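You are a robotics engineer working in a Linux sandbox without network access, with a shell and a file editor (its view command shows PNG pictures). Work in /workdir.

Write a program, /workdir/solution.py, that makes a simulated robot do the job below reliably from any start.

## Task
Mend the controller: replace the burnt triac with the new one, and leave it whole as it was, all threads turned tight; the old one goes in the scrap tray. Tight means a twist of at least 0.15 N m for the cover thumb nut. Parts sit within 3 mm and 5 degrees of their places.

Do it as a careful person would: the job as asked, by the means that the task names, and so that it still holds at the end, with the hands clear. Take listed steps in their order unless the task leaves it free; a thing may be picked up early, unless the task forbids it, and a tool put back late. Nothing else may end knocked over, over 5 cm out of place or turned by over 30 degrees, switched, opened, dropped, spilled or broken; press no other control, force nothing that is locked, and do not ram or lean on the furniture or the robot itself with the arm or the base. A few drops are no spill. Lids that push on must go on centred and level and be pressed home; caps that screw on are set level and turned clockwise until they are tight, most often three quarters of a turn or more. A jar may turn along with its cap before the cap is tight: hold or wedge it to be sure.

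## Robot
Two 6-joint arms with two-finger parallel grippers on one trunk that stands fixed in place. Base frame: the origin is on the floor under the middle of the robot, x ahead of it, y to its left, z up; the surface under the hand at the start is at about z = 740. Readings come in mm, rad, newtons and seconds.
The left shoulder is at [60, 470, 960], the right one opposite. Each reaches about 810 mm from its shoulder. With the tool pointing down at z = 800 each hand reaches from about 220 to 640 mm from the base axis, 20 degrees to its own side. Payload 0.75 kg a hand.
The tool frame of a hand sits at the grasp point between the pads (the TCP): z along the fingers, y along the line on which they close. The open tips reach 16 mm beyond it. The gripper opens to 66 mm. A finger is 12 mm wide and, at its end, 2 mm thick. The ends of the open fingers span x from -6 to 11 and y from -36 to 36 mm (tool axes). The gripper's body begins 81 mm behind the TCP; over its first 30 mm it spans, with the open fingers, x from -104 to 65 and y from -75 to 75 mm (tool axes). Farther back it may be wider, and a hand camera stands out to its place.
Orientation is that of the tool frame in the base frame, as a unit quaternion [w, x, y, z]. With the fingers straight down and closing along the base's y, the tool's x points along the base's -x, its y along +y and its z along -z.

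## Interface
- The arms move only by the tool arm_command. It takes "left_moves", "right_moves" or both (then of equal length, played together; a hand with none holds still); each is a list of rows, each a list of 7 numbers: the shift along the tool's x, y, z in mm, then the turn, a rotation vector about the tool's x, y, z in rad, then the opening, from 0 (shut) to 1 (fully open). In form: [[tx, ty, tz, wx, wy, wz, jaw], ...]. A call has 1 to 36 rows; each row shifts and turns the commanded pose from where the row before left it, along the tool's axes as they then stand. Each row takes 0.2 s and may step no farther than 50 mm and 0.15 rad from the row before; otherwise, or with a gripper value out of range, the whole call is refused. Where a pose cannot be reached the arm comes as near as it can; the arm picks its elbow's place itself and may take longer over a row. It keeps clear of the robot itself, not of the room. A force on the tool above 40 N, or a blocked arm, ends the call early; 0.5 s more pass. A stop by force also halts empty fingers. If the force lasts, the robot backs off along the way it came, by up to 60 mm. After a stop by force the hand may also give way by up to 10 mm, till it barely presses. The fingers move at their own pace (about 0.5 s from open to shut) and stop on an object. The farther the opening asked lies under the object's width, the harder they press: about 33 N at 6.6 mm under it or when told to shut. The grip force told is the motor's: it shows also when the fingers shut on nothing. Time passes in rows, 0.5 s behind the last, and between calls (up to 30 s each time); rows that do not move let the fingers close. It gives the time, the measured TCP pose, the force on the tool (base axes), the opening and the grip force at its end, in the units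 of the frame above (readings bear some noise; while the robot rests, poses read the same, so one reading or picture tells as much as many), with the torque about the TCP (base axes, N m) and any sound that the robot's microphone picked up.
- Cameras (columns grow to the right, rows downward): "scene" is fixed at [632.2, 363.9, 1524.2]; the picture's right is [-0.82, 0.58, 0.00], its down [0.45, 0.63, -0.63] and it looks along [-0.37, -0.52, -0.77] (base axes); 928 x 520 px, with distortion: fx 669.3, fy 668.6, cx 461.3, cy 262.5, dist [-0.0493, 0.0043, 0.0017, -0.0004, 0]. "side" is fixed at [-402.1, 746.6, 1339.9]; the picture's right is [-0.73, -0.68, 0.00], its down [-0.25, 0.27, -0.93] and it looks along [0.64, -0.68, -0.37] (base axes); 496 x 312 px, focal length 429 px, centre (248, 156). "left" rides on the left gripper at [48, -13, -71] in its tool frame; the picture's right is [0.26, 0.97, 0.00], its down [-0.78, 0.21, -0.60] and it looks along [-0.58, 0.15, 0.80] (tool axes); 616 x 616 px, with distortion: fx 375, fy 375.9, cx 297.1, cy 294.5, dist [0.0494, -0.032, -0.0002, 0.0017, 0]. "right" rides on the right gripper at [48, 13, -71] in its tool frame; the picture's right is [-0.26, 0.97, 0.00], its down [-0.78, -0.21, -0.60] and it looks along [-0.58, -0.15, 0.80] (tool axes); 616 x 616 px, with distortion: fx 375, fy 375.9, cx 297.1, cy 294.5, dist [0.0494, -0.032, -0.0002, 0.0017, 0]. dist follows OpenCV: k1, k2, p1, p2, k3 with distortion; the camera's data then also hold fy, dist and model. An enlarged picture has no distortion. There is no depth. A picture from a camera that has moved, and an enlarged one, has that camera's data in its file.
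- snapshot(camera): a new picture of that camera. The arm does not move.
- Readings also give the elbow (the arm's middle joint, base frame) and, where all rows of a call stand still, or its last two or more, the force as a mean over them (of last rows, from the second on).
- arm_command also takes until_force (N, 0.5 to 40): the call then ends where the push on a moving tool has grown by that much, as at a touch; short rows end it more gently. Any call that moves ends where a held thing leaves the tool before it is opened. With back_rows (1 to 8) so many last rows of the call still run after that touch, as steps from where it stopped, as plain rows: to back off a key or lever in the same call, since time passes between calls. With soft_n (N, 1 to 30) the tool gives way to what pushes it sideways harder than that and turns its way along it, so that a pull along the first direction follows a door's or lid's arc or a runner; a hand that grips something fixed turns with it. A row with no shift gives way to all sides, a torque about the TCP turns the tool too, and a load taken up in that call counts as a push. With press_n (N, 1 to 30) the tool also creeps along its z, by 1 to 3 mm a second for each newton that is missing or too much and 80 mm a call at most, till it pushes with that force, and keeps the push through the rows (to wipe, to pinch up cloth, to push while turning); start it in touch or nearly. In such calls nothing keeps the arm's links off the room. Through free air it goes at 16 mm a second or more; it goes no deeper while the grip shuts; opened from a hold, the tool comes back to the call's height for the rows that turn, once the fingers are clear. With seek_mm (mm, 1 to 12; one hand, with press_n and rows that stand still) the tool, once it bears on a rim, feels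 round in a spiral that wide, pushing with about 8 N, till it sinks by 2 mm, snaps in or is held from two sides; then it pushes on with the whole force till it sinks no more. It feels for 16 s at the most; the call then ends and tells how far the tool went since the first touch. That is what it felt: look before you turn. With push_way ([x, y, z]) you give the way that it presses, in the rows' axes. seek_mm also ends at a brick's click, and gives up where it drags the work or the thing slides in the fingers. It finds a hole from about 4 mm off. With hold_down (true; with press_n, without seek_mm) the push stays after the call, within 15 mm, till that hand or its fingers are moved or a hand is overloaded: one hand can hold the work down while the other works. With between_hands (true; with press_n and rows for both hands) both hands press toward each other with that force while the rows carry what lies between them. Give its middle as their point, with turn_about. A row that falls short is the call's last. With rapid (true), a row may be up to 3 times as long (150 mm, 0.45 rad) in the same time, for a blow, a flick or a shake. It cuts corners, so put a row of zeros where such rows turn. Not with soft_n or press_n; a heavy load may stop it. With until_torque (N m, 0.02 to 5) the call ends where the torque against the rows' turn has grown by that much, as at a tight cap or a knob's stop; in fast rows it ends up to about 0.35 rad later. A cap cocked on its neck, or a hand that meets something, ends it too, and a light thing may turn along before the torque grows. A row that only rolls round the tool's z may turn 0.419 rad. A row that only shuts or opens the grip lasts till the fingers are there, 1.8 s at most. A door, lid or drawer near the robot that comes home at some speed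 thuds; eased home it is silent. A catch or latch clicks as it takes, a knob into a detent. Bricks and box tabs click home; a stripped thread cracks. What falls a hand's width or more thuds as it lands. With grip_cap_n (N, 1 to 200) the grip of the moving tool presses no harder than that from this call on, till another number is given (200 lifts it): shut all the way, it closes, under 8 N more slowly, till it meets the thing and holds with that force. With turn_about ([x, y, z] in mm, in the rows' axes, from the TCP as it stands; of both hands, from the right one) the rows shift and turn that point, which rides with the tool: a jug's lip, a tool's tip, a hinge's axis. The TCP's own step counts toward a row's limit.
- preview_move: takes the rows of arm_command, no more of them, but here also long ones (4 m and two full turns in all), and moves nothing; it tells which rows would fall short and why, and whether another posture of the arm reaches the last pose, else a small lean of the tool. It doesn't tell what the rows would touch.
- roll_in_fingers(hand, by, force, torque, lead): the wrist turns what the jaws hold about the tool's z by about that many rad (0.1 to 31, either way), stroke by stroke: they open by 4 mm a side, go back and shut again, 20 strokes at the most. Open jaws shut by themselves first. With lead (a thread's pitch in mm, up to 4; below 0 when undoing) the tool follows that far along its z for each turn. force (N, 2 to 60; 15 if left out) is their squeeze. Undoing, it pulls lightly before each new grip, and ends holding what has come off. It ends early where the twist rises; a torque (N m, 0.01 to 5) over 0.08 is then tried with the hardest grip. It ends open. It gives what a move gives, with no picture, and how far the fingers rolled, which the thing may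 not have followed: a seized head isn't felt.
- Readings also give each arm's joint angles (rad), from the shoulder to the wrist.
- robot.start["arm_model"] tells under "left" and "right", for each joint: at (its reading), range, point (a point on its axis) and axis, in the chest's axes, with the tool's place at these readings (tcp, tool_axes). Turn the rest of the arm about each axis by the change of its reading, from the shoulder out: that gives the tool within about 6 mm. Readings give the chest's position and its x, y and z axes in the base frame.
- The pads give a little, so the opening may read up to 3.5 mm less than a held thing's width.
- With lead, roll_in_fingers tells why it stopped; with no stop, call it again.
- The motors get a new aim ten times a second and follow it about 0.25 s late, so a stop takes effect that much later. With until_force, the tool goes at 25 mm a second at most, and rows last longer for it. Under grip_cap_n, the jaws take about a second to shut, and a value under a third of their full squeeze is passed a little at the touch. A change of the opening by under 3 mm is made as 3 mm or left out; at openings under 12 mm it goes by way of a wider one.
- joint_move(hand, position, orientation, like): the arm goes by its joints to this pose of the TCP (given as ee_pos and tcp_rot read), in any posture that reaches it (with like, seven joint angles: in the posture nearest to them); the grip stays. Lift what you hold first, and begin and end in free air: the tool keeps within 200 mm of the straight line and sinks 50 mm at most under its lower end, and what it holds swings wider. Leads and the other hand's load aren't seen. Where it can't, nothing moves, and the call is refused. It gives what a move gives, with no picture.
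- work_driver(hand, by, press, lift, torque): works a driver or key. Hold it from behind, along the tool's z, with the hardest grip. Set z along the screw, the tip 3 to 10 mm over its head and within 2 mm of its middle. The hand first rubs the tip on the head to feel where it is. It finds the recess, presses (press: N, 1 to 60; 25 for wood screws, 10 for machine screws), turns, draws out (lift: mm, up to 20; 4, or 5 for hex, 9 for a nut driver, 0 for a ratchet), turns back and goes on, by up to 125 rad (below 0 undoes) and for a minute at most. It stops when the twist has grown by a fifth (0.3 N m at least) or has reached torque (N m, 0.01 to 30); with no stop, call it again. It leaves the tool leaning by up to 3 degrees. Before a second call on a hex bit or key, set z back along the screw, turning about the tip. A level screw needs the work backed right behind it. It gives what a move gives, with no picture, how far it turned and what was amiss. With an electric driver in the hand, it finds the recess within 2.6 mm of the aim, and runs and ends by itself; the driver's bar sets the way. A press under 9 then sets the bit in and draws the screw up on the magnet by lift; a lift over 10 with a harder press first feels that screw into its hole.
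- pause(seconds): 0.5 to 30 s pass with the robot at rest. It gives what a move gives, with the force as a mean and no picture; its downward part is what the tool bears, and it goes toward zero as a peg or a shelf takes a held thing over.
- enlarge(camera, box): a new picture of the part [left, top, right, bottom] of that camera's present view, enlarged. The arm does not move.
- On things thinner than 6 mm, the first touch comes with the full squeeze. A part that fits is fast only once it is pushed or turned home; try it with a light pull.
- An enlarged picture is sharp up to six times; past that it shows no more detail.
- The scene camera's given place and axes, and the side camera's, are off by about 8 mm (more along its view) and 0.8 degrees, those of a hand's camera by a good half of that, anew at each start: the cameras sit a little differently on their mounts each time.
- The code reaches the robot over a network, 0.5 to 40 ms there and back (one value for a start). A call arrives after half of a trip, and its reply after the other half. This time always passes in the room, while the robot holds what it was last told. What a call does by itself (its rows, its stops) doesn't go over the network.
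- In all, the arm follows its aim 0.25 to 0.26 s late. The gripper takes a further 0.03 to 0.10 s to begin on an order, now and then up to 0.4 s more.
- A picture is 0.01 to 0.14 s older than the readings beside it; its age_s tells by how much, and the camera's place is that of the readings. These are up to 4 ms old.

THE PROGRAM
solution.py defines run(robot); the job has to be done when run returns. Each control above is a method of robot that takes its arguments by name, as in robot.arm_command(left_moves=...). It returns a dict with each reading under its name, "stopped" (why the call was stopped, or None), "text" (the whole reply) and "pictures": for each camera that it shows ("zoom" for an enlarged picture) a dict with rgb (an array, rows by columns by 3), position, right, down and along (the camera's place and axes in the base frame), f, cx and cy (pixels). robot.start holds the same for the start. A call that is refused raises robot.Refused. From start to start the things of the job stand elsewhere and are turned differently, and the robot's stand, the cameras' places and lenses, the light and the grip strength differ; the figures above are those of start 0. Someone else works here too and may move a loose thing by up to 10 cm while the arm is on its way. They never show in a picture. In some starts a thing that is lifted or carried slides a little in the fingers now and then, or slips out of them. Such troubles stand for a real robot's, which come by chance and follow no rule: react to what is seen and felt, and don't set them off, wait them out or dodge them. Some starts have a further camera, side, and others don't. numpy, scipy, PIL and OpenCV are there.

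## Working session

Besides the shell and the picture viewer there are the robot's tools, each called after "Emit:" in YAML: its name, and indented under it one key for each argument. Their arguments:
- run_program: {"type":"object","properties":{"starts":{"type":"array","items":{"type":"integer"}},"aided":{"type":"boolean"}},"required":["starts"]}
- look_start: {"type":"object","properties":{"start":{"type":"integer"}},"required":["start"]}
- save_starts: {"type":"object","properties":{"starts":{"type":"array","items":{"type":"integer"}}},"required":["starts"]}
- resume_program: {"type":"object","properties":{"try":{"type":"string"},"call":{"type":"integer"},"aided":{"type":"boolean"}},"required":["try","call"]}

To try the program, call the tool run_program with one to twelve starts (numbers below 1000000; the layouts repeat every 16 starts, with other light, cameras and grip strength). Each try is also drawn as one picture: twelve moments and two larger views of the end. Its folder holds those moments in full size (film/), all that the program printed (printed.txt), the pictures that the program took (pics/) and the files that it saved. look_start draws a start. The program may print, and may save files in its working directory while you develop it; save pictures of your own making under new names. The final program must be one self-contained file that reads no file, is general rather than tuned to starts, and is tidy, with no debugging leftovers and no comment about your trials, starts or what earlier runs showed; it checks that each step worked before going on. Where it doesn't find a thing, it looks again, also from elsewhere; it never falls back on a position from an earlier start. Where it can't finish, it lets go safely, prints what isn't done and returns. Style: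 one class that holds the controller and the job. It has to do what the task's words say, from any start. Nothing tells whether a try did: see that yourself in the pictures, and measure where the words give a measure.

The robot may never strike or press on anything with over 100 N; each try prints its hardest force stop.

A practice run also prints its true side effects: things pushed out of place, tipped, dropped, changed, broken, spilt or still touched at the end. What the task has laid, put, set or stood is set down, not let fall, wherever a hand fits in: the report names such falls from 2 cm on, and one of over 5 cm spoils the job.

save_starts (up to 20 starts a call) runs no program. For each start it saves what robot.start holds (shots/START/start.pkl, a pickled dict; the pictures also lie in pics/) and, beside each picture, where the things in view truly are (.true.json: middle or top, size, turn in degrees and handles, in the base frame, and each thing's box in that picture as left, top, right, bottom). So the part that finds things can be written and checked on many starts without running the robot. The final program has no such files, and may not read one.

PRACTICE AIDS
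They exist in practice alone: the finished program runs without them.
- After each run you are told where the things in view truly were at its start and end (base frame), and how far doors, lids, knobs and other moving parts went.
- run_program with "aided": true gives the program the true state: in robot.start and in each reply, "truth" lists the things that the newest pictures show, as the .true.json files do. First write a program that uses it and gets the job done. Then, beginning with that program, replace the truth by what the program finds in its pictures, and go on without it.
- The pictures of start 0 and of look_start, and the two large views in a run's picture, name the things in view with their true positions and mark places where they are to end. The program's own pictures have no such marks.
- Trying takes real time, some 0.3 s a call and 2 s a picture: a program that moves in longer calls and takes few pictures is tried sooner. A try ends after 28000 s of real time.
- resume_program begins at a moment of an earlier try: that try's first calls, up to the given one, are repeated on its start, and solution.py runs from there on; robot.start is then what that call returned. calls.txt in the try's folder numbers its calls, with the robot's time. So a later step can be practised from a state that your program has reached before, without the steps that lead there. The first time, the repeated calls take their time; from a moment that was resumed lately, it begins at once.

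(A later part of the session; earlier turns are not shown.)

```bash
cd /workdir; ls; ls src runs | head -80; cat runs/029_start0/printed.txt | cut -c1-220 | head -150
```

```text
a1.py
a10.py
a11.py
a12.py
a13.py
a14.py
a15.py
a16.py
a17.py
a18.py
a19.py
a2.py
a20.py
a21.py
a22.py
a23.py
a3.py
a4.py
a5.py
a6.py
a7.py
a8.py
a9.py
ba.py
build.py
dev.py
e1.py
e10.py
e11.py
e12.py
e13.py
e14.py
e15.py
e16.py
e17.py
e18.py
e19.py
e2.py
e20.py
e21.py
e3.py
e4.py
e5.py
e6.py
e7.py
e8.py
e9.py
kin.py
lib0.py
mont.py
pics
runs
shots
solution.py
src
src_old1
start0
view
vis0.py
vis1.py
runs:
002_start1
003_start0
004_start0
005_start0
005_start1
005_start14
005_start6
006_start0
006_start6
007_start0
008_start0
009_start0
010_start0
011_start0
012_start0
013_start0
014_start0
015_start0
016_start0
017_start0
018_start0
019_start0
020_start0
021_start0
022_start0
023_start0
024_start0
025_start0
026_start0
027_start0
028_start0
029_start0

src:
arm.py
devtail.py
geo.py
head.py
job.py
shapes.py
steps.py
view.py
work.py
[427] settled 0 [ 0.62 -0.29 -1.61  6.01  0.86 -0.  ]
[431] stroke 5.688 [-0.03  0.18  0.1 ] None
[432] [('cover th', [440.0, -162.0, 803.0], 108.0), ('controll', [440.0, -96.0, 781.0], -90.0)]
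[434] settled 0 [ 0.22  0.23 -2.63  7.57  5.96  0.  ]
[438] stroke 5.686 [0.05 0.14 0.08] None
[439] [('cover th', [438.0, -162.0, 802.0], 142.0), ('controll', [440.0, -96.0, 781.0], -91.0)]
[444] settled 3 [-0.55 -0.65 -0.12  8.98 11.04 -2.12]
[447] !! stopped in row 3 (right hand): the torque grew by the amount asked; the commanded pose is now the measured one []
[447] stroke 0.201 [ 0.07 -0.05 -0.17] stopped in row 3 (right hand): the torque grew by the amount asked; the commanded pose is now the measured one
[448] [('cover th', [439.0, -162.0, 801.0], 134.0), ('controll', [440.0, -96.0, 781.0], -91.0)]
[463] settled 3 [ 0.77  1.17  3.42  7.35 10.34  4.32]
[472] tighten [-0.02  0.03  0.04  0.04  0.05  0.01] [0.   0.15 0.24 0.24 0.32 0.33 0.39]
[474] 0.357
[475] [('cover th', [439.0, -162.0, 801.0], 122.0), ('controll', [440.0, -96.0, 781.0], -91.0)]
[476] CHECKPOINT tight t 593.000
[478] sight knob 0.852 1.000 [-2.34 -1.29 -0.94 -0.06  0.05  0.  ]
[480] settled 1 [ 1.22  0.15  2.62 -4.5  -2.13  1.6 ]
[483] settled 2 [ 0.21  0.49  1.05 -0.16 -2.58  0.72]
[485] gripped 32.000
[488] centred [ 0.87  0.   12.56]
[490] hold knob 0.797 0.790 [-1.03 -0.1  -0.28  0.05 -0.26  0.02]
[492] hold knob 0.766 0.790 [-1.06 -0.1  -0.26  0.04 -0.26  0.02]
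[493] controller 0.936 0.658 [ 0.18  1.18 -0.81  0.02 -0.15 -1.17]
[499] settled 4 [-0.41 -0.29 -0.46  0.27  3.7   0.04]
[499] over [ 3.91  0.29 18.46 -0.02 -0.21 -0.  ] [ 1.4  1.2 -0.2] 32.000
[500] down [ 3.86  0.25 13.74 -0.01 -0.05  0.13] [-0.9  0.4 11.3] 32.000
[501] down [ 4.68  0.29 13.43  0.14 -0.22  0.02] [-0.8 -1.9 15.1] 32.000
[502] [('cover th', [439.0, -162.0, 801.0], 122.0), ('black co', [446.0, -120.0, 820.0], -88.0), ('controll', [440.0, -96.0, 781.0], -91.0)]
[505] settled 1 [ 0.06 -0.36 -1.14  0.83 -2.5   1.52]
[505] over [ 2.44  0.36 19.14 -0.05  0.14 -0.09] [-0.3 -0.6  1.5] 32.000
[506] down [ 2.16 -0.48 13.22 -0.12  0.07 -0.04] [-1.5 -0.6 11.5] 32.000
[507] down [ 2.37 -0.35 13.02 -0.05 -0.01 -0.04] [-1.2 -3.5 16.3] 32.000
[508] [('cover th', [439.0, -162.0, 801.0], 122.0), ('black co', [444.0, -121.0, 820.0], -88.0), ('controll', [440.0, -96.0, 781.0], -91.0)]
[511] settled 1 [ 0.32  0.13  0.14  0.1   0.95 -0.29]
[511] over [-0.32  1.87 17.86 -0.01 -0.05  0.02] [ 0.  -0.2 -0.6] 32.000
[512] down [-0.45  1.51 13.35 -0.    0.1  -0.02] [ 0.  -1.1 11.5] 32.000
[513] down [-0.4   1.51 13.25 -0.08 -0.12  0.07] [-2.7 -2.  14.5] 32.000
[514] [('cover th', [439.0, -162.0, 801.0], 122.0), ('black co', [441.0, -119.0, 821.0], -88.0), ('controll', [440.0, -96.0, 781.0], -91.0)]
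[520] settled 4 [ 0.8  -0.02 -1.05  2.18  1.46 -1.02]
[520] over [-0.8   0.02 19.05 -0.12 -0.08  0.06] [-0.9 -1.1 -1.6] 32.000
[521] down [-0.18  0.36 13.04  0.15 -0.22  0.14] [-0.8 -0.3  5.8] 32.000
[522] down [ 0.03  0.36 12.85  0.15 -0.22  0.14] [-2.3 -1.4 15.2] 32.000
[523] [('cover th', [439.0, -162.0, 801.0], 122.0), ('black co', [442.0, -120.0, 820.0], -88.0), ('controll', [440.0, -96.0, 781.0], -91.0)]
[524] push 0 [ 0.14  0.38 12.85  0.22 -0.31  0.14] [-5.6 -4.7 16.7] 32.000
[525] push 4 [ 3.69 -0.56  9.24  0.37 -0.63 -0.1 ] [-1.6 -3.6 15.2] 32.400
[526] push 8 [ 3.8  -0.66  9.05  0.37 -0.63 -0.21] [-0.6 -2.9 17.7] 32.000
[527] push 14 [ 4.12 -1.06  8.43  0.37 -0.71 -0.3 ] [-0.9 -2.9 22.8] 32.000
[528] push 20 [ 4.11 -1.73  5.62  0.26 -0.73 -0.25] [ 0.3 -1.2 26.7] 32.000
[529] push 26 [ 4.13 -1.78  5.41  0.1  -0.41 -0.24] [ 1.3 -2.8 28.3] 31.700
[530] push 30 [ 4.37 -1.86  4.61  0.11 -0.56 -0.7 ] [ 1.  -0.7 30.9] 31.700
[531] [('cover th', [439.0, -162.0, 801.0], 122.0), ('black co', [447.0, -122.0, 814.0], -82.0), ('controll', [440.0, -96.0, 781.0], -91.0)]
[535] [('cover th', [439.0, -162.0, 801.0], 122.0), ('black co', [448.0, -122.0, 814.0], -83.0), ('controll', [440.0, -96.0, 781.0], -91.0)]
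```

```bash
cd /workdir/src; wc -l *.py; cat head.py geo.py view.py
```

```text
  184 arm.py
   58 devtail.py
   73 geo.py
    9 head.py
  325 job.py
  280 shapes.py
   43 steps.py
  206 view.py
  243 work.py
 1421 total
"""Replace the burnt triac of the controller and put the controller together again."""
from types import SimpleNamespace

import cv2
import numpy as np
from scipy.optimize import least_squares
from scipy.spatial.transform import Rotation


# ---------------------------------------------------------------- geometry

UP = np.array([0.0, 0.0, 1.0])


def rot(vec):
    """Rotation matrix of a rotation vector."""
    return cv2.Rodrigues(np.asarray(vec, float))[0]


def rotvec(R):
    return Rotation.from_matrix(R).as_rotvec()


def pose(p=(0, 0, 0), R=np.eye(3)):
    T = np.eye(4)
    T[:3, :3], T[:3, 3] = R, p
    return T


def twist(x):
    """Pose from a shift and a rotation vector."""
    return pose(x[:3], rot(x[3:6]))


def inverse(T):
    return pose(-T[:3, :3].T @ T[:3, 3], T[:3, :3].T)


def apply(T, points):
    return np.asarray(points, float) @ T[:3, :3].T + T[:3, 3]


def unit(v):
    v = np.asarray(v, float)
    return v / (np.linalg.norm(v, axis=-1, keepdims=True) + 1e-12)


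def wrap(angle, period=2 * np.pi):
    return (angle + period / 2) % period - period / 2


def flat(p, yaw=0.0):
    """Upright pose at p."""
    return pose(p, rot(UP * yaw))


def raised(T, height):
    return pose(UP * height) @ T


def yaw_of(T):
    return np.arctan2(T[1, 0] - T[0, 1], T[0, 0] + T[1, 1])


def tilt_of(T):
    return np.arccos(np.clip(T[2, 2], -1, 1))


def minimise(residuals, x, rounds=6):
    """Least squares by Gauss-Newton steps: the parameters and their residuals."""
    x = np.array(x, float)
    for _ in range(rounds):
        r = residuals(x)
        J = np.array([(residuals(x + step) - r) / 1e-5 for step in np.eye(len(x)) * 1e-5]).T
        x = x - np.linalg.lstsq(J, r, rcond=None)[0]
    return x, residuals(x)


def square_up(T):
    return pose(T[:3, 3], Rotation.from_matrix(T[:3, :3]).as_matrix())


# ---------------------------------------------------------------- pictures

def make_view(picture):
    """One picture with its lens. Pixel centres lie on whole numbers."""
    rgb = np.ascontiguousarray(picture['rgb'])
    image = cv2.GaussianBlur(rgb.astype(np.float32), (0, 0), 0.8)
    told = square_up(pose(picture['position'], np.c_[picture['right'], picture['down'], picture['along']]))
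    return SimpleNamespace(
        rgb=rgb, image=image, log=np.log(image + 10), size=np.array(rgb.shape[1::-1]),
        f=np.array([picture['f'], picture.get('fy', picture['f'])], float),
        c=np.array([picture['cx'], picture['cy']], float) - 0.5,
        dist=np.array(picture.get('dist', np.zeros(5)), float),
        told=told, pose=told, hidden=np.zeros(rgb.shape[:2], np.uint8), slopes={})


def project(view, points):
    """Pixels of points given in the camera's frame."""
    z = np.maximum(points[..., 2], 1.0)
    x, y = points[..., 0] / z, points[..., 1] / z
    r = np.minimum(x * x + y * y, 2.0)
    k1, k2, p1, p2, k3 = view.dist
    g = 1 + r * (k1 + r * (k2 + r * k3))
    return np.stack([x * g + 2 * p1 * x * y + p2 * (r + 2 * x * x),
                     y * g + p1 * (r + 2 * y * y) + 2 * p2 * x * y], -1) * view.f + view.c


def pixels(view, points):
    """Pixels of points given in the base frame."""
    return project(view, apply(inverse(view.pose), points))


def rays(view, uv):
    K = np.array([[view.f[0], 0, view.c[0]], [0, view.f[1], view.c[1]], [0, 0, 1]])
    xy = cv2.undistortPoints(np.array(uv, float).reshape(-1, 1, 2), K, view.dist).reshape(-1, 2)
    return np.c_[xy, np.ones(len(xy))]


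def on_level(view, uv, z):
    """Where the rays of these pixels meet the height z."""
    d, o = rays(view, uv) @ view.pose[:3, :3].T, view.pose[:3, 3]
    return o + d * ((z - o[2]) / np.minimum(d[:, 2], -1e-3))[:, None]


def in_sight(view, uv, margin=3):
    inside = ((uv >= margin) & (uv < view.size - margin)).all(-1)
    q = np.clip(np.round(uv), 0, view.size - 1).astype(int)
    return inside & (view.hidden[q[..., 1], q[..., 0]] == 0)


def hull_mask(view, points, grow=0):
    """Mask of the convex hull of points given in the camera's frame."""
    mask = np.zeros_like(view.hidden)
    hull = cv2.convexHull(np.clip(np.round(project(view, points)), -20000, 20000).astype(np.int32))
    cv2.fillConvexPoly(mask, hull, 1)
    if grow:
        cv2.polylines(mask, [hull], True, 1, 2 * grow)
    return mask


def slope(view, tone):
    """Smoothed gradient of a mix of the logarithmic colour channels."""
    key = tuple(tone)
    if key not in view.slopes:
        mix = cv2.GaussianBlur(view.log @ np.array(tone, np.float32), (0, 0), 1.6)
        view.slopes[key] = np.stack([cv2.Sobel(mix, -1, 1, 0), cv2.Sobel(mix, -1, 0, 1)], -1) / 8
    return view.slopes[key]


# An outline is an array with a row for each edge point: its place, the edge's
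# direction, a direction into the surface that the edge bounds, and the tone:
# the mix of colour channels that is higher on that surface than beside it.
BRIGHT = (0.33, 0.34, 0.33)
DARK = (-0.33, -0.34, -0.33)
YELLOW = (0.7, 0.3, -1.0)
BLUE = (-0.5, -0.5, 1.0)
GREEN = (-1.0, 1.0, 0.0)
RED = (1.0, -1.0, 0.0)
ANY = (0.0, 0.0, 0.0)


def edge_rows(places, along, inward, tone):
    places = np.asarray(places, float)
    return np.hstack([places] + [np.broadcast_to(v, places.shape) for v in (unit(along), unit(inward), tone)])


def line(a, b, inner, tone, step=2.0, trim=1.0):
    """Straight edge from a to b; inner is any point of the surface that it bounds."""
    a, b = np.array(a, float), np.array(b, float)
    length = np.linalg.norm(b - a)
    along = (b - a) / length
    inward = np.array(inner, float) - a
    steps = np.linspace(trim, length - trim, max(2, int(length / step)))
    return edge_rows(a + steps[:, None] * along, along, inward - along * (inward @ along), tone)


def polygon(corners, tone, step=2.0, trim=1.0):
    middle = np.mean(corners, axis=0)
    return np.vstack([line(a, b, middle, tone, step, trim) for a, b in zip(corners, np.roll(corners, -1, 0))])


def circle(centre, radius, tone, count=32):
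    a = np.arange(count) * 2 * np.pi / count
    out = np.c_[np.cos(a), np.sin(a), 0 * a]
    return edge_rows(centre + radius * out, np.cross(UP, out), -out, tone)


def rectangle(x, y, z):
    return np.array([[-x, -y, z], [x, -y, z], [x, y, z], [-x, y, z]], float)


def image_edges(view, rows, T):
    """Pixels and inward normals of an outline whose pose in the camera is T."""
    uv = project(view, apply(T, rows[:, :3]))
    along = unit(project(view, apply(T, rows[:, :3] + 0.1 * rows[:, 3:6])) - uv)
    inward = project(view, apply(T, rows[:, :3] + 0.1 * rows[:, 6:9])) - uv
    normal = along[:, ::-1] * [1, -1]
    return uv, normal * np.where((normal * inward).sum(1) < 0, -1, 1)[:, None]


def nearest_edges(view, uv, normal, tones, reach):
    """Search along each normal for an edge of the expected tone: offsets, and which were found."""
    s = np.arange(-reach - 1.5, reach + 1.6, 0.5)
    line_points = uv[:, None] + s[None, :, None] * normal[:, None]
    profile = 0
    for side in (-1, 0, 1):
        grid = (line_points + side * (normal[:, ::-1] * [1, -1])[:, None]).astype(np.float32)
        profile = profile + cv2.remap(view.image, grid[..., 0], grid[..., 1], cv2.INTER_LINEAR,
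                                      borderMode=cv2.BORDER_REPLICATE) / 3
    change = profile[:, 2:] - profile[:, :-2]
    strength = np.linalg.norm(change, axis=2)
    relative = change / (profile[:, 1:-1] + 10)
    toned = np.where(np.abs(tones).sum(1)[:, None] > 0, (relative * tones[:, None]).sum(2),
                     np.abs(relative).max(2))
    peak = (strength[:, 1:-1] >= strength[:, 2:]) & (strength[:, 1:-1] > strength[:, :-2])
    peak &= (toned[:, 1:-1] > 0.018) & (strength[:, 1:-1] > 1.8)
    score = peak * np.minimum(toned[:, 1:-1], 0.12) * np.exp(-(s[2:-2] / reach) ** 2)
    best, rows = score.argmax(1) + 1, np.arange(len(uv))
    a, b, c = strength[rows, best - 1], strength[rows, best], strength[rows, best + 1]
    offset = s[best + 1] + 0.25 * (a - c) / np.minimum(a - 2 * b + c, -1e-6)
    found = score.max(1) > 0
    return np.where(found, offset, 0), found


def best_shifts(view, rows, T, reach, count=2):
    """Image shifts, with scores, at which the outline best meets edges of its tones."""
    toned = np.abs(rows[:, 9:]).sum(1) > 0
    rows = rows[toned] if toned.any() else rows
    rows = rows[::max(1, len(rows) // 110)]
    uv, normal = image_edges(view, rows, T)
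    steps = np.arange(-(reach // 2), reach // 2 + 1) * 2
    u = np.round(uv[:, 0]).astype(int)[:, None, None] + steps[None, None, :]
    v = np.round(uv[:, 1]).astype(int)[:, None, None] + steps[None, :, None]
    inside = (u > 0) & (u < view.size[0]) & (v > 0) & (v < view.size[1])
    index = np.clip(v, 0, view.size[1] - 1) * view.size[0] + np.clip(u, 0, view.size[0] - 1)
    inside &= view.hidden.ravel()[index] == 0
    total = np.zeros(index.shape[1:], np.float32)
    for tone in np.unique(rows[:, 9:], axis=0):
        k = (rows[:, 9:] == tone).all(1)
        g = slope(view, tone if tone.any() else DARK).reshape(-1, 2).take(index[k], axis=0)
        nx, ny = normal[k].astype(np.float32).T[:, :, None, None]
        across, along = g[..., 0] * nx + g[..., 1] * ny, g[..., 0] * ny - g[..., 1] * nx
        across = across if tone.any() else np.abs(across)
        total += (np.clip(across - 1.5 * np.abs(along), 0, 0.05) * inside[k]).sum(0)
    peaks = np.where(total == cv2.dilate(total, np.ones((5, 5))), total, 0).ravel()
    return [(peaks[k] / (0.05 * len(rows)), np.array([steps[k % len(steps)], steps[k // len(steps)]]))
            for k in np.argsort(-peaks)[:count]]


def fit_outlines(parts, x, prior, reaches=(6, 4, 3, 2, 2)):
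    """Fit the parameters x so that outlines lie on the pictures' edges.

    parts: (view, shape, place) with shape(eye) the outline as seen from the eye, in the
    thing's own frame, and place(x) the thing's pose in that camera. prior(x): further
    residuals, in units of their spread. Gives x, and for each part the share of its
    points in sight that lie on an edge and the share of its points that are in sight.
    """
    x = np.array(x, float)
    for reach in reaches:
        matches = []
        for view, shape, place in parts:
            T = place(x)
            rows = shape(inverse(T)[:3, 3])
            uv, normal = image_edges(view, rows, T)
            offset, found = nearest_edges(view, uv, normal, rows[:, 9:], reach)
            seen = in_sight(view, uv)
            matches.append((rows[:, :3], uv + offset[:, None] * normal, normal, found & seen, seen))

        def residuals(x):
            return np.concatenate([((project(view, apply(place(x), m[0])) - m[1]) * m[2]).sum(1)
                                   for (view, _, place), m in zip(parts, matches)] + [prior(x)])

        found = np.concatenate([m[3] for m in matches])
        r = residuals(x)
        J = np.array([(residuals(x + step) - r) / 1e-4 for step in np.eye(len(x)) * 1e-4]).T
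        dx = np.zeros(len(x))
        for spread in (0.6, 0.4, 0.3, 0.25):
            left = (r + J @ dx)[:len(found)]
            w = np.r_[found / (1 + (left / (spread * reach)) ** 2) ** 2 / (0.5 * reach) ** 2,
                      np.ones(len(r) - len(found))]
            dx = -np.linalg.solve(J.T @ (J * w[:, None]) + 1e-9 * np.eye(len(x)), J.T @ (w * r))
        x = x + dx
    good = np.split(found & (np.abs(r + J @ dx)[:len(found)] < 0.45 * reaches[-1]),
                    np.cumsum([len(m[3]) for m in matches])[:-1])
    return x, [(g.sum() / max(m[4].sum(), 1), m[4].mean()) for g, m in zip(good, matches)]
```

```bash
cd /workdir/src; cat shapes.py arm.py
```

```text
# ---------------------------------------------------------------- the things, in mm
# Frames are upright. The controller's: origin on the mat under its middle, x from its
# labelled front to its back, y along it and away from the knob's end.

COVER_TOP = 44.2
COVER_HALF = (29.0, 78.0)
COVER_THICK = 9.5
STUDS = (-66.0, 66.0)
STUD_TOP = 51.8
SHAFT, SHAFT_TOP = -26.0, 60.0
RIM_TOP = 35.5
SOCKET, SOCKET_TOP, SEAT = 30.0, 14.0, 9.5
KNOB_MIDDLE = 55.4
NUT_PITCH, NUT_TRAVEL = 1.0, 37.0               # mm a turn; rad from the thread's start to the seat
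TIGHT, TARGET_TWIST = 0.15, 0.24               # N m
MAT_HALF = (104.8, 274.5)
STRIPS = ((62.0, -114.8), (62.0, -214.6))      # middles, in the mat's frame
STRIP_TOP = 12.0
TRIAC_HALF = np.array([8.0, 15.0, 11.5])       # across its plates, along it, and up to its lettered top
TRAY_HALF, TRAY_FLOOR = np.array([50.0, 40.0, 9.0]), 4.0
TIP = 16.0                                     # fingertips, along the tool's z
TIPS = np.array([3.6, 0.0, TIP])               # the point between them
FULL_OPENING = 66.0


def finger_corners(side, opening):
    """Front and back of the tip's inner edge, the tip's outer front corner, and two edge directions."""
    def placed(p):
        return np.array(p) * [1, side, 1] + [0, side * opening / 2, 0]
    return (placed([8.57, -0.18, TIP]), placed([-1.3, -0.18, TIP]), placed([8.57, 1.76, TIP]),
            np.array([0.2, 0.434 * side, -1]), np.array([-0.353, 0.097 * side, -1]))


def finger_outline(side, opening):
    front, back, outer, front_way, back_way = finger_corners(side, opening)
    return np.vstack([line(front, back, back + 9 * back_way, DARK, 0.6, 0.8),
                      line(outer, outer + 26 * front_way, back, DARK, 1, 0.8),
                      line(back, back + 26 * back_way, front, DARK, 1, 0.8)])


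def finger_hull(side, opening):
    front, back, outer, front_way, back_way = finger_corners(side, opening)
    return np.array([front, back, outer, outer + 72 * front_way, back + 72 * back_way,
                     front + 72 * np.array([0.2, 0.097 * side, -1])])


def mat_outline(eye):
    parts = [polygon(rectangle(*MAT_HALF, 0), GREEN, 5)]
    parts += [polygon(rectangle(29.8, 4.9, STRIP_TOP) + [x, y, 0], BRIGHT, 3, 1.5) for x, y in STRIPS]
    return np.vstack(parts)


def cover_outline(eye):
    """The cover, in the controller's frame."""
    top = rectangle(*COVER_HALF, COVER_TOP)
    sign = [[-1.9, 8.4, COVER_TOP], [-1.9, 35.5, COVER_TOP], [15.7, 21.95, COVER_TOP]]
    parts = [polygon(top, BRIGHT, 1.8), polygon(sign, YELLOW, 1.0)]
    for a, b in zip(top, np.roll(top, -1, 0)):
        out = unit(np.cross(b - a, UP))
        if unit(eye - (a + b) / 2) @ out > 0.25:
            parts.append(line(a - COVER_THICK * UP, b - COVER_THICK * UP, a, ANY, 3))
    return np.vstack(parts)


def nut_outline(eye):
    top = circle(6.5 * UP, 11.3, YELLOW, 56)
    top[top[:, :2] @ eye[:2] > 0, 9:] = ANY
    return np.vstack([top, circle(6.5 * UP, 4.02, DARK, 28)])


def knob_outline(eye):
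    """The far side of its shoulder, the near side of its foot, and the groove in its top."""
    shoulder, foot = circle(8.05 * UP, 16.2, DARK, 56), circle(-9.5 * UP, 17.0, DARK, 56)
    return np.vstack([shoulder[shoulder[:, :2] @ eye[:2] < 17 ** 2], foot[foot[:, :2] @ eye[:2] > 17 ** 2],
                      circle(9.45 * UP, 13.56, DARK, 24)])


def block_outline(eye, half, rounding, tone, step=1.2, trim=2.0):
    """Silhouette of a block with rounded edges, about its middle."""
    parts = []
    for k, along in enumerate(np.eye(3)):
        across = [(k + 1) % 3, (k + 2) % 3]
        for signs in ((1, 1), (1, -1), (-1, 1), (-1, -1)):
            if (eye[across] * signs > half[across]).sum() == 1 and half[k] > trim:
                p = np.zeros(3)
                p[across] = (half[across] - rounding) * signs
                out = unit(np.cross(along, eye - p))
                p += rounding * out * np.sign(out @ p)
                parts.append(line(p - along * half[k], p + along * half[k], 0 * p, tone, step, trim))
    return np.vstack(parts)


def triac_outline(eye):
    parts = [block_outline(eye, TRIAC_HALF, 1.0, BLUE)]
    if abs(eye[0]) - TRIAC_HALF[0] > 0.25 * np.linalg.norm(eye):
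        plate = rectangle(6.4, 9.95, 8.2 * np.sign(eye[0]))[:, ::-1] + 3.0 * UP
        parts.append(polygon(plate, YELLOW, 1.2))
    return np.vstack(parts)


def burnt_outline(eye):
    return block_outline(eye, TRIAC_HALF, 1.0, ANY)


def tray_outline(eye):
    return block_outline(eye, TRAY_HALF, 2.0, RED, 3, 12)


def housing_outline(eye):
    """The open housing: the skyline of its rim, the pot, the studs' ends and the socket's ends."""
    parts = [circle([0, SHAFT, 24.0], 11.85, BRIGHT, 40), circle([0, SHAFT, SHAFT_TOP], 2.95, ANY, 12)]
    parts += [circle([0, y, STUD_TOP], 2.0, ANY, 10) for y in STUDS]
    rim = rectangle(27.55, 76.5, RIM_TOP - 1.5)
    for a, b in zip(rim, np.roll(rim, -1, 0)):
        up = unit(np.cross(b - a, eye - a))
        up *= 1.5 * np.sign(up[2])
        parts.append(line(a + up, b + up, a, BRIGHT, 2, 4))
    return np.vstack(parts)


def moved(shape, T):
    """The shape of a thing that stands at T, as a shape in the outer frame."""
    def outline(eye):
        rows = shape(apply(inverse(T), eye))
        return np.hstack([apply(T, rows[:, :3]), rows[:, 3:6] @ T[:3, :3].T, rows[:, 6:9] @ T[:3, :3].T, rows[:, 9:]])
    return outline


def closed_outline(eye):
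    """The controller with its cover, nuts and knob."""
    parts = [cover_outline(eye), moved(knob_outline, pose([0, SHAFT, KNOB_MIDDLE]))(eye)[::2]]
    return np.vstack(parts + [moved(nut_outline, pose([0, y, COVER_TOP + 6.5]))(eye)[::3] for y in STUDS])


def make_thing(name, shape, half, colour, seat=None, turns=0):
    """A part, with its frame at its middle. seat: its place in the controller. turns: how many
    different looks it has as it is turned round; 0 for a round thing."""
    return SimpleNamespace(name=name, shape=shape, half=np.array(half, float), colour=colour, turns=turns,
                           seat=None if seat is None else pose(seat), fitted=seat is not None, pose=None, turned=0.0)


def corners(half):
    return np.array([[x, y, z] for x in (-1, 1) for y in (-1, 1) for z in (-1, 1)]) * half


def box_distance(points, T, half):
    """Least distance of points from a box; below zero inside it."""
    beyond = np.abs(apply(inverse(T), points)) - half
    return (np.linalg.norm(np.maximum(beyond, 0), axis=1) + np.minimum(beyond.max(1), 0)).min()


def box_points(half, step):
    """Points all over a box."""
    axes = [np.linspace(-h, h, int(2 * h / step) + 2) for h in half]
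    points = np.stack(np.meshgrid(*axes), -1).reshape(-1, 3)
    return points[(np.abs(points) >= half).any(1)]


HAND_BODY = np.vstack([box_points([84.5, 75, 15], 18) + [-19.5, 0, -96], box_points([12, 30, 15], 18) + [-108, 0, -135],
                       box_points([20, 35, 10], 18) + [50, 0, -80]])


def hand_points(opening):
    """Points on the fingers and the gripper's body, in the tool's frame."""
    parts = [HAND_BODY]
    for side in (-1, 1):
        front, back, outer, front_way, back_way = finger_corners(side, opening)
        along = np.r_[0:40:4, 40:90:8][:, None]
        parts += [outer + along * front_way, back + along * back_way, front + along * [0.2, 0.097 * side, -1]]
    return np.vstack(parts)


def resting(T):
    """The pose nearest to T in which one of the thing's axes is upright."""
    axis = T[:3, np.abs(T[2, :3]).argmax()]
    tip = np.cross(axis * np.sign(axis[2]), UP)
    return pose(T[:3, 3], rot(unit(tip) * np.arcsin(min(np.linalg.norm(tip), 1))) @ T[:3, :3])


def half_height(thing, T):
    return np.abs(T[2, :3]) @ thing.half


def width_in(thing, grasp):
    """Width of a thing between the fingers."""
    return 2 * (thing.half[np.abs(grasp[:3, 1]).argmax()] if thing.turns else thing.half[0])


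def locate(view, shape, guess, spread, reach=24, turns=(0,), scales=(1,), middle=(0, 0, 0)):
    """Pose of a thing near a guessed one (base frame), how well it fits, and how much of it is in sight.

    spread: how far the guess may be off, along and about the thing's own axes (mm, rad).
    """
    T = inverse(view.pose) @ guess
    spread = np.array(spread, float)
    per_mm = view.f[0] / np.linalg.norm(apply(T, middle))
    reaches = np.round(np.maximum([6, 4, 3, 2, 2], per_mm * np.array([1.3, 0.9, 0.6, 0.5, 0.5])))
    starts = []
    for turn in turns:
        for scale in scales:
            S = T @ pose(middle) @ flat(0 * UP, turn) @ pose(-np.array(middle))
            S[:3, 3] += (scale - 1) * apply(S, middle)
            starts += [(score, shift, S) for score, shift in best_shifts(view, shape(inverse(S)[:3, 3]), S, reach)]
    starts.sort(key=lambda s: -s[0])
    best = None
    for score, shift, S in starts[:3]:
        if best and score < 0.75 * starts[0][0]:
            break
        centre = apply(S, middle)
        uv = project(view, centre)
        before, after = unit(rays(view, [uv, uv + shift]))
        S = pose((after - before) * np.linalg.norm(centre)) @ S
        offset = inverse(T) @ S
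        x, (seen,) = fit_outlines([(view, shape, lambda x: T @ twist(x))],
                                  np.r_[offset[:3, 3], rotvec(offset[:3, :3])], lambda x: x / spread, reaches)
        if best is None or seen[0] * seen[1] > best.fit * best.seen:
            best = SimpleNamespace(pose=guess @ twist(x), fit=seen[0], seen=seen[1])
    return best


def locate_thing(view, thing, guess, spread, reach=24, turns=(0,)):
    """Like locate, for a thing at rest; spread and turns go by the base's axes."""
    turned = pose(0 * UP, guess[:3, :3])
    found = locate(view, moved(thing.shape, turned), pose(guess[:3, 3]), spread, reach, turns)
    found.pose = found.pose @ turned
    return found


def colours(view):
    """Green-over-red, green-over-blue and brightness (all logarithmic), balanced on the mat; and the mat."""
    a, b = view.log[..., 1] - view.log[..., 0], view.log[..., 1] - view.log[..., 2]
    light = view.log[..., 1]
    greenish = cv2.erode(((a > 0.11) & (b > 0.0) & (b < 0.5) & (light > 3.9)).astype(np.uint8), np.ones((5, 5))) > 0
    if greenish.sum() > 300:
        greenish &= a > np.percentile(a[greenish], 85) - 0.12
        a, b = a - np.median(a[greenish]) + 0.3, b - np.median(b[greenish]) + 0.22
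        light = light - np.median(light[greenish])
    else:
        light = light - 4.7
    return a, b, light, (a > 0.17) & (a < 0.5) & (b > 0.08) & (b < 0.38) & (light > -0.9)


def is_cream(a, b, light):
    return (a > -0.16) & (a < 0.1) & (b < 0.36) & (light > 0.2)


def is_black(a, b, light):
    return (a < 0.15) & (b < 0.35) & (b > -0.2) & (light < -0.15)


def is_burnt(a, b, light):
    return (a < 0.13) & (a > -0.42) & (b < 0.4) & (b > -0.2) & (light < 0.4)


def is_brass(a, b, light):
    return (a < -0.08) & (b > 0.66)


def is_blue(a, b, light):
    return (a > 0.2) & (b < -0.18)


def is_orange(a, b, light):
    return (a < -0.42) & (a + b < 0.08)


def blobs(mask, least=20, clean=3):
    """Pixels (u, v) of each connected patch of a mask, the largest first."""
    mask = cv2.morphologyEx(mask.astype(np.uint8), cv2.MORPH_OPEN, np.ones((clean, clean)))
    count, labels, stats, _ = cv2.connectedComponentsWithStats(mask)
    order = [k for k in np.argsort(-stats[:, 4]) if k and stats[k, 4] >= least]
    return [np.argwhere(labels == k)[:, ::-1].astype(float) for k in order[:12]]


def footprint(points):
    """Middle, short side, long side and the yaw of the short side, of the least box round points."""
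    (x, y), (w, h), angle = cv2.minAreaRect(points[:, :2].astype(np.float32))
    return np.array([x, y]), min(w, h), max(w, h), np.radians(angle) + (np.pi / 2 if w > h else 0)


# ---------------------------------------------------------------- arm model

DOWN = np.diag([-1.0, 1.0, -1.0])
WRIST_REACH = 599.0                             # shoulder to wrist, with the elbow still bent
SERVO_BAND = np.array([4.3, 12.5, 5.5, 2.2, 3.0, 6.5]) / 1000      # friction, as joint lag in rad
SERVO_SCATTER = np.array([1.0, 2.0, 2.0, 1.0, 1.2, 2.5]) / 1000
SERVO_STIFFNESS = np.array([150.0, 260.0, 260.0, 46.0, 95.0, 15.0])  # N m per rad


def make_arm(side, start):
    model = start['arm_model'][side]
    chest = square_up(pose(start['chest position'], np.array(start['chest axes']).T))
    used = [k for k, (low, high) in enumerate(model['range']) if high > low]
    arm = SimpleNamespace(
        side=side, used=used, zero=np.array(model['at'])[used], limits=np.array(model['range'])[used],
        points=apply(chest, np.array(model['point'])[used]),
        axes=unit(np.array(model['axis'])[used] @ chest[:3, :3].T),
        tool=square_up(chest @ pose(model['tcp'], np.array(model['tool_axes']).T)),
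        errors=np.zeros(12), jaw=1.0, synced=False, held=None, hold=None, width=None,
        servo=np.c_[np.zeros(6), SERVO_BAND],
        doubt=np.array([np.diag([0.005, 0.3 * band]) ** 2 for band in SERVO_BAND]))
    arm.spin = np.sign(arm.axes[5] @ arm.tool[:3, 2])
    take_readings(arm, start)
    arm.aim = arm.read.copy()
    arm.lens = make_view(start['pictures'][side])
    arm.told_mount = inverse(arm.read) @ arm.lens.told
    arm.mount = arm.told_mount
    return arm


def take_readings(arm, reply):
    arm.q = np.array(reply[arm.side + '_joint angles'])[arm.used]
    arm.read = pose(reply[arm.side + '_ee_pos'], chain(arm, arm.q)[0][:3, :3])
    arm.opening = reply[arm.side + '_grip_width']
    arm.force = np.array(reply[arm.side + '_contact_force'])
    arm.moment = np.array(reply[arm.side + '_moment'])


def chain(arm, q):
    """Tool pose, joint axes and points on them, at these joint angles."""
    R, t = np.eye(3), np.zeros(3)
    axes, points = np.empty((6, 3)), np.empty((6, 3))
    for k in range(6):
        axes[k], points[k] = R @ arm.axes[k], R @ arm.points[k] + t
        turn = rot(arm.axes[k] * (q[k] - arm.zero[k]))
        t = t + R @ (arm.points[k] - turn @ arm.points[k])
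        R = R @ turn
    return pose(t, R) @ arm.tool, axes, points


def jacobian(arm, q):
    T, axes, points = chain(arm, q)
    return np.vstack([np.cross(axes, T[:3, 3] - points).T, axes.T])


def true_pose(arm, q, errors=None):
    """Where the tool is at these readings, given the joints' offsets and the shoulder's misplacement."""
    errors = arm.errors if errors is None else errors
    return pose(arm.points[1]) @ twist(errors[6:]) @ pose(-arm.points[1]) @ chain(arm, q + errors[:6])[0]


def corrected(arm, read):
    """The true pose that goes with a read pose near the present one."""
    return true_pose(arm, arm.q) @ inverse(chain(arm, arm.q)[0]) @ read


def pose_gap(A, B):
    """Shift and turn (base axes) from pose A to pose B."""
    return np.r_[B[:3, 3] - A[:3, 3], rotvec(B[:3, :3] @ A[:3, :3].T)]


def solve(arm, T, q):
    """Readings at which the tool is truly at T, or as near as the arm gets."""
    q = np.array(q, float)
    weight = np.array([1, 1, 1, 100, 100, 100.0])
    low, high = arm.limits[:, 0] + 0.03, arm.limits[:, 1] - 0.03
    low[2] = 0.36
    for _ in range(40):
        J = jacobian(arm, q + arm.errors[:6]) * weight[:, None]
        gap = pose_gap(true_pose(arm, q), T) * weight
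        step = np.linalg.solve(J.T @ J + 2 * np.eye(6), J.T @ gap)
        stuck = ((q <= low) & (step < 0)) | ((q >= high) & (step > 0))
        if stuck.any():
            J[:, stuck] = 0
            step = np.linalg.solve(J.T @ J + 2 * np.eye(6), J.T @ gap)
        q = np.clip(q + step * min(1, 0.25 / max(np.abs(step).max(), 1e-9)), low, high)
        if np.abs(step).max() < 1e-4:
            break
    return q


def posture(arm, T):
    """Rough readings for a pose, with the elbow up and the wrist not flipped."""
    T = within_reach(arm, T)
    wrist = apply(T @ inverse(arm.tool), arm.points[4])
    q = np.array([arm.zero[0], 0.5, 1.3, 0, 1.2, 0])
    for _ in range(12):
        _, axes, points = chain(arm, q)
        J = np.cross(axes[:3], points[4] - points[:3]).T
        q[:3] += np.clip(np.linalg.solve(J.T @ J + 500 * np.eye(3), J.T @ (wrist - points[4])), -0.4, 0.4)
    tool, axes, points = chain(arm, q)
    forearm = axes[3] * np.sign(axes[3] @ (points[4] - points[2]))
    bend, wanted = np.cross(forearm, tool[:3, 2]), np.cross(forearm, T[:3, 2])
    q[3] = np.arctan2(np.cross(bend, wanted) @ axes[3], bend @ wanted)
    q[4] = np.arccos(np.clip(forearm @ T[:3, 2], -1, 1))
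    q[5] = arm.spin * yaw_of(inverse(chain(arm, q)[0]) @ T)
    return q


def sag(arm, q):
    """How far the joints come to rest beyond their aim, under the arm's own weight."""
    T, _, points = chain(arm, q)
    shoulder, elbow = points[1], points[2]
    hand = 0.75 * points[4] + 0.25 * T[:3, 3]
    out = unit((points[4] - shoulder) * [1, 1, 0])
    weight = np.array([0, 0.036 * (hand - shoulder) @ out + 0.018 * (elbow - shoulder) @ out,
                       0.044 * (hand - elbow) @ out, 0, -2, 0]) / 1000
    return weight + arm.servo[:, 0]


def learn_servo(arm, lag, ways):
    """Update each joint's resting offset and friction from its lag after a move through free air."""
    for k in np.flatnonzero(np.abs(ways) > 0.99):
        h = np.array([1.0, -ways[k]])
        doubt = arm.doubt[k] + np.diag([0.0008, 0.0002]) ** 2
        gain = doubt @ h / (h @ doubt @ h + 0.003 ** 2)
        arm.servo[k] += gain * np.clip(lag[k], -0.015, 0.015)
        arm.servo[k, 1] = np.clip(arm.servo[k, 1], 0.3 * SERVO_BAND[k], 2.5 * SERVO_BAND[k])
        arm.doubt[k] = doubt - np.outer(gain, h @ doubt)


def best_change(arm, gap, weight, unweight, point):
    """Joint changes that close a small gap, leaving out the joints whose scatter would do more harm than good."""
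    T, axes, points = chain(arm, arm.q)
    J = np.vstack([np.cross(axes, apply(T, point) - points).T, axes.T]) * weight[:, None]
    gap = gap / unweight * weight
    options = []
    for bits in range(64):
        used = (bits >> np.arange(6)) % 2 > 0
        change = np.zeros(6)
        change[used] = np.linalg.solve(J[:, used].T @ J[:, used] + 100 * np.eye(used.sum()), J[:, used].T @ gap)
        options.append((np.sum((gap - J @ change) ** 2) + np.sum((J * SERVO_SCATTER * used) ** 2), change))
    return min(options, key=lambda option: option[0])[1]


def within_reach(arm, T, pivot=None, spare=0.0):
    """The pose T, leaned outward about a point as far as it takes for the arm to reach it."""
    pivot = T[:3, 3] if pivot is None else pivot
    shoulder = arm.points[1] + arm.errors[6:9]
    wrist = apply(inverse(arm.tool), arm.points[4])
    axis = unit(np.cross((T[:3, 3] - shoulder) * [1, 1, 0], UP))
    for lean in np.arange(0, 1.0, 0.005):
        leaned = pose(pivot, rot(axis * lean)) @ pose(-pivot) @ T
        if np.linalg.norm(apply(leaned, wrist) - shoulder) <= WRIST_REACH - spare:
            break
    return leaned


def path(arm, start, goal, step=35.0, turn=0.125):
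    """Poses along a straight line, with the wrist rolling the way that its range allows."""
    roll = arm.spin * (posture(arm, goal)[5] - posture(arm, start)[5])
    gap = pose_gap(start, goal @ flat(0 * UP, -roll))
    count = int(max(np.linalg.norm(gap[:3]) / step, np.linalg.norm(gap[3:] + roll * start[:3, 2]) / turn)) + 1
    return [pose(start[:3, 3] + gap[:3] * share, rot(gap[3:] * share) @ start[:3, :3] @ rot(UP * roll * share))
            for share in np.arange(1, count + 1) / count]


def spare_reach(arm, T):
    """How much farther the wrist could go from the shoulder."""
    wrist = apply(T @ inverse(arm.tool), arm.points[4])
    return WRIST_REACH - np.linalg.norm(wrist - arm.points[1] - arm.errors[6:9])


def tips_at(p, yaw=0.0, lean=0.0, x=3.6):
    """Tool pose with the fingertips at p, turned by yaw, and leaned about the line on which they close:
    above 0 with the camera uppermost. x is the tips' place along the tool's x."""
    return tool_at(p, yaw) @ pose(0 * UP, rot([0, lean, 0])) @ pose([-x, 0, -TIP])


def tool_at(p, yaw=0.0, lean=(0, 0, 0)):
    """Tool pose with the fingers down, turned by yaw, then leaned by a rotation vector."""
    return pose(p, rot(lean) @ rot(UP * yaw) @ DOWN)
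```

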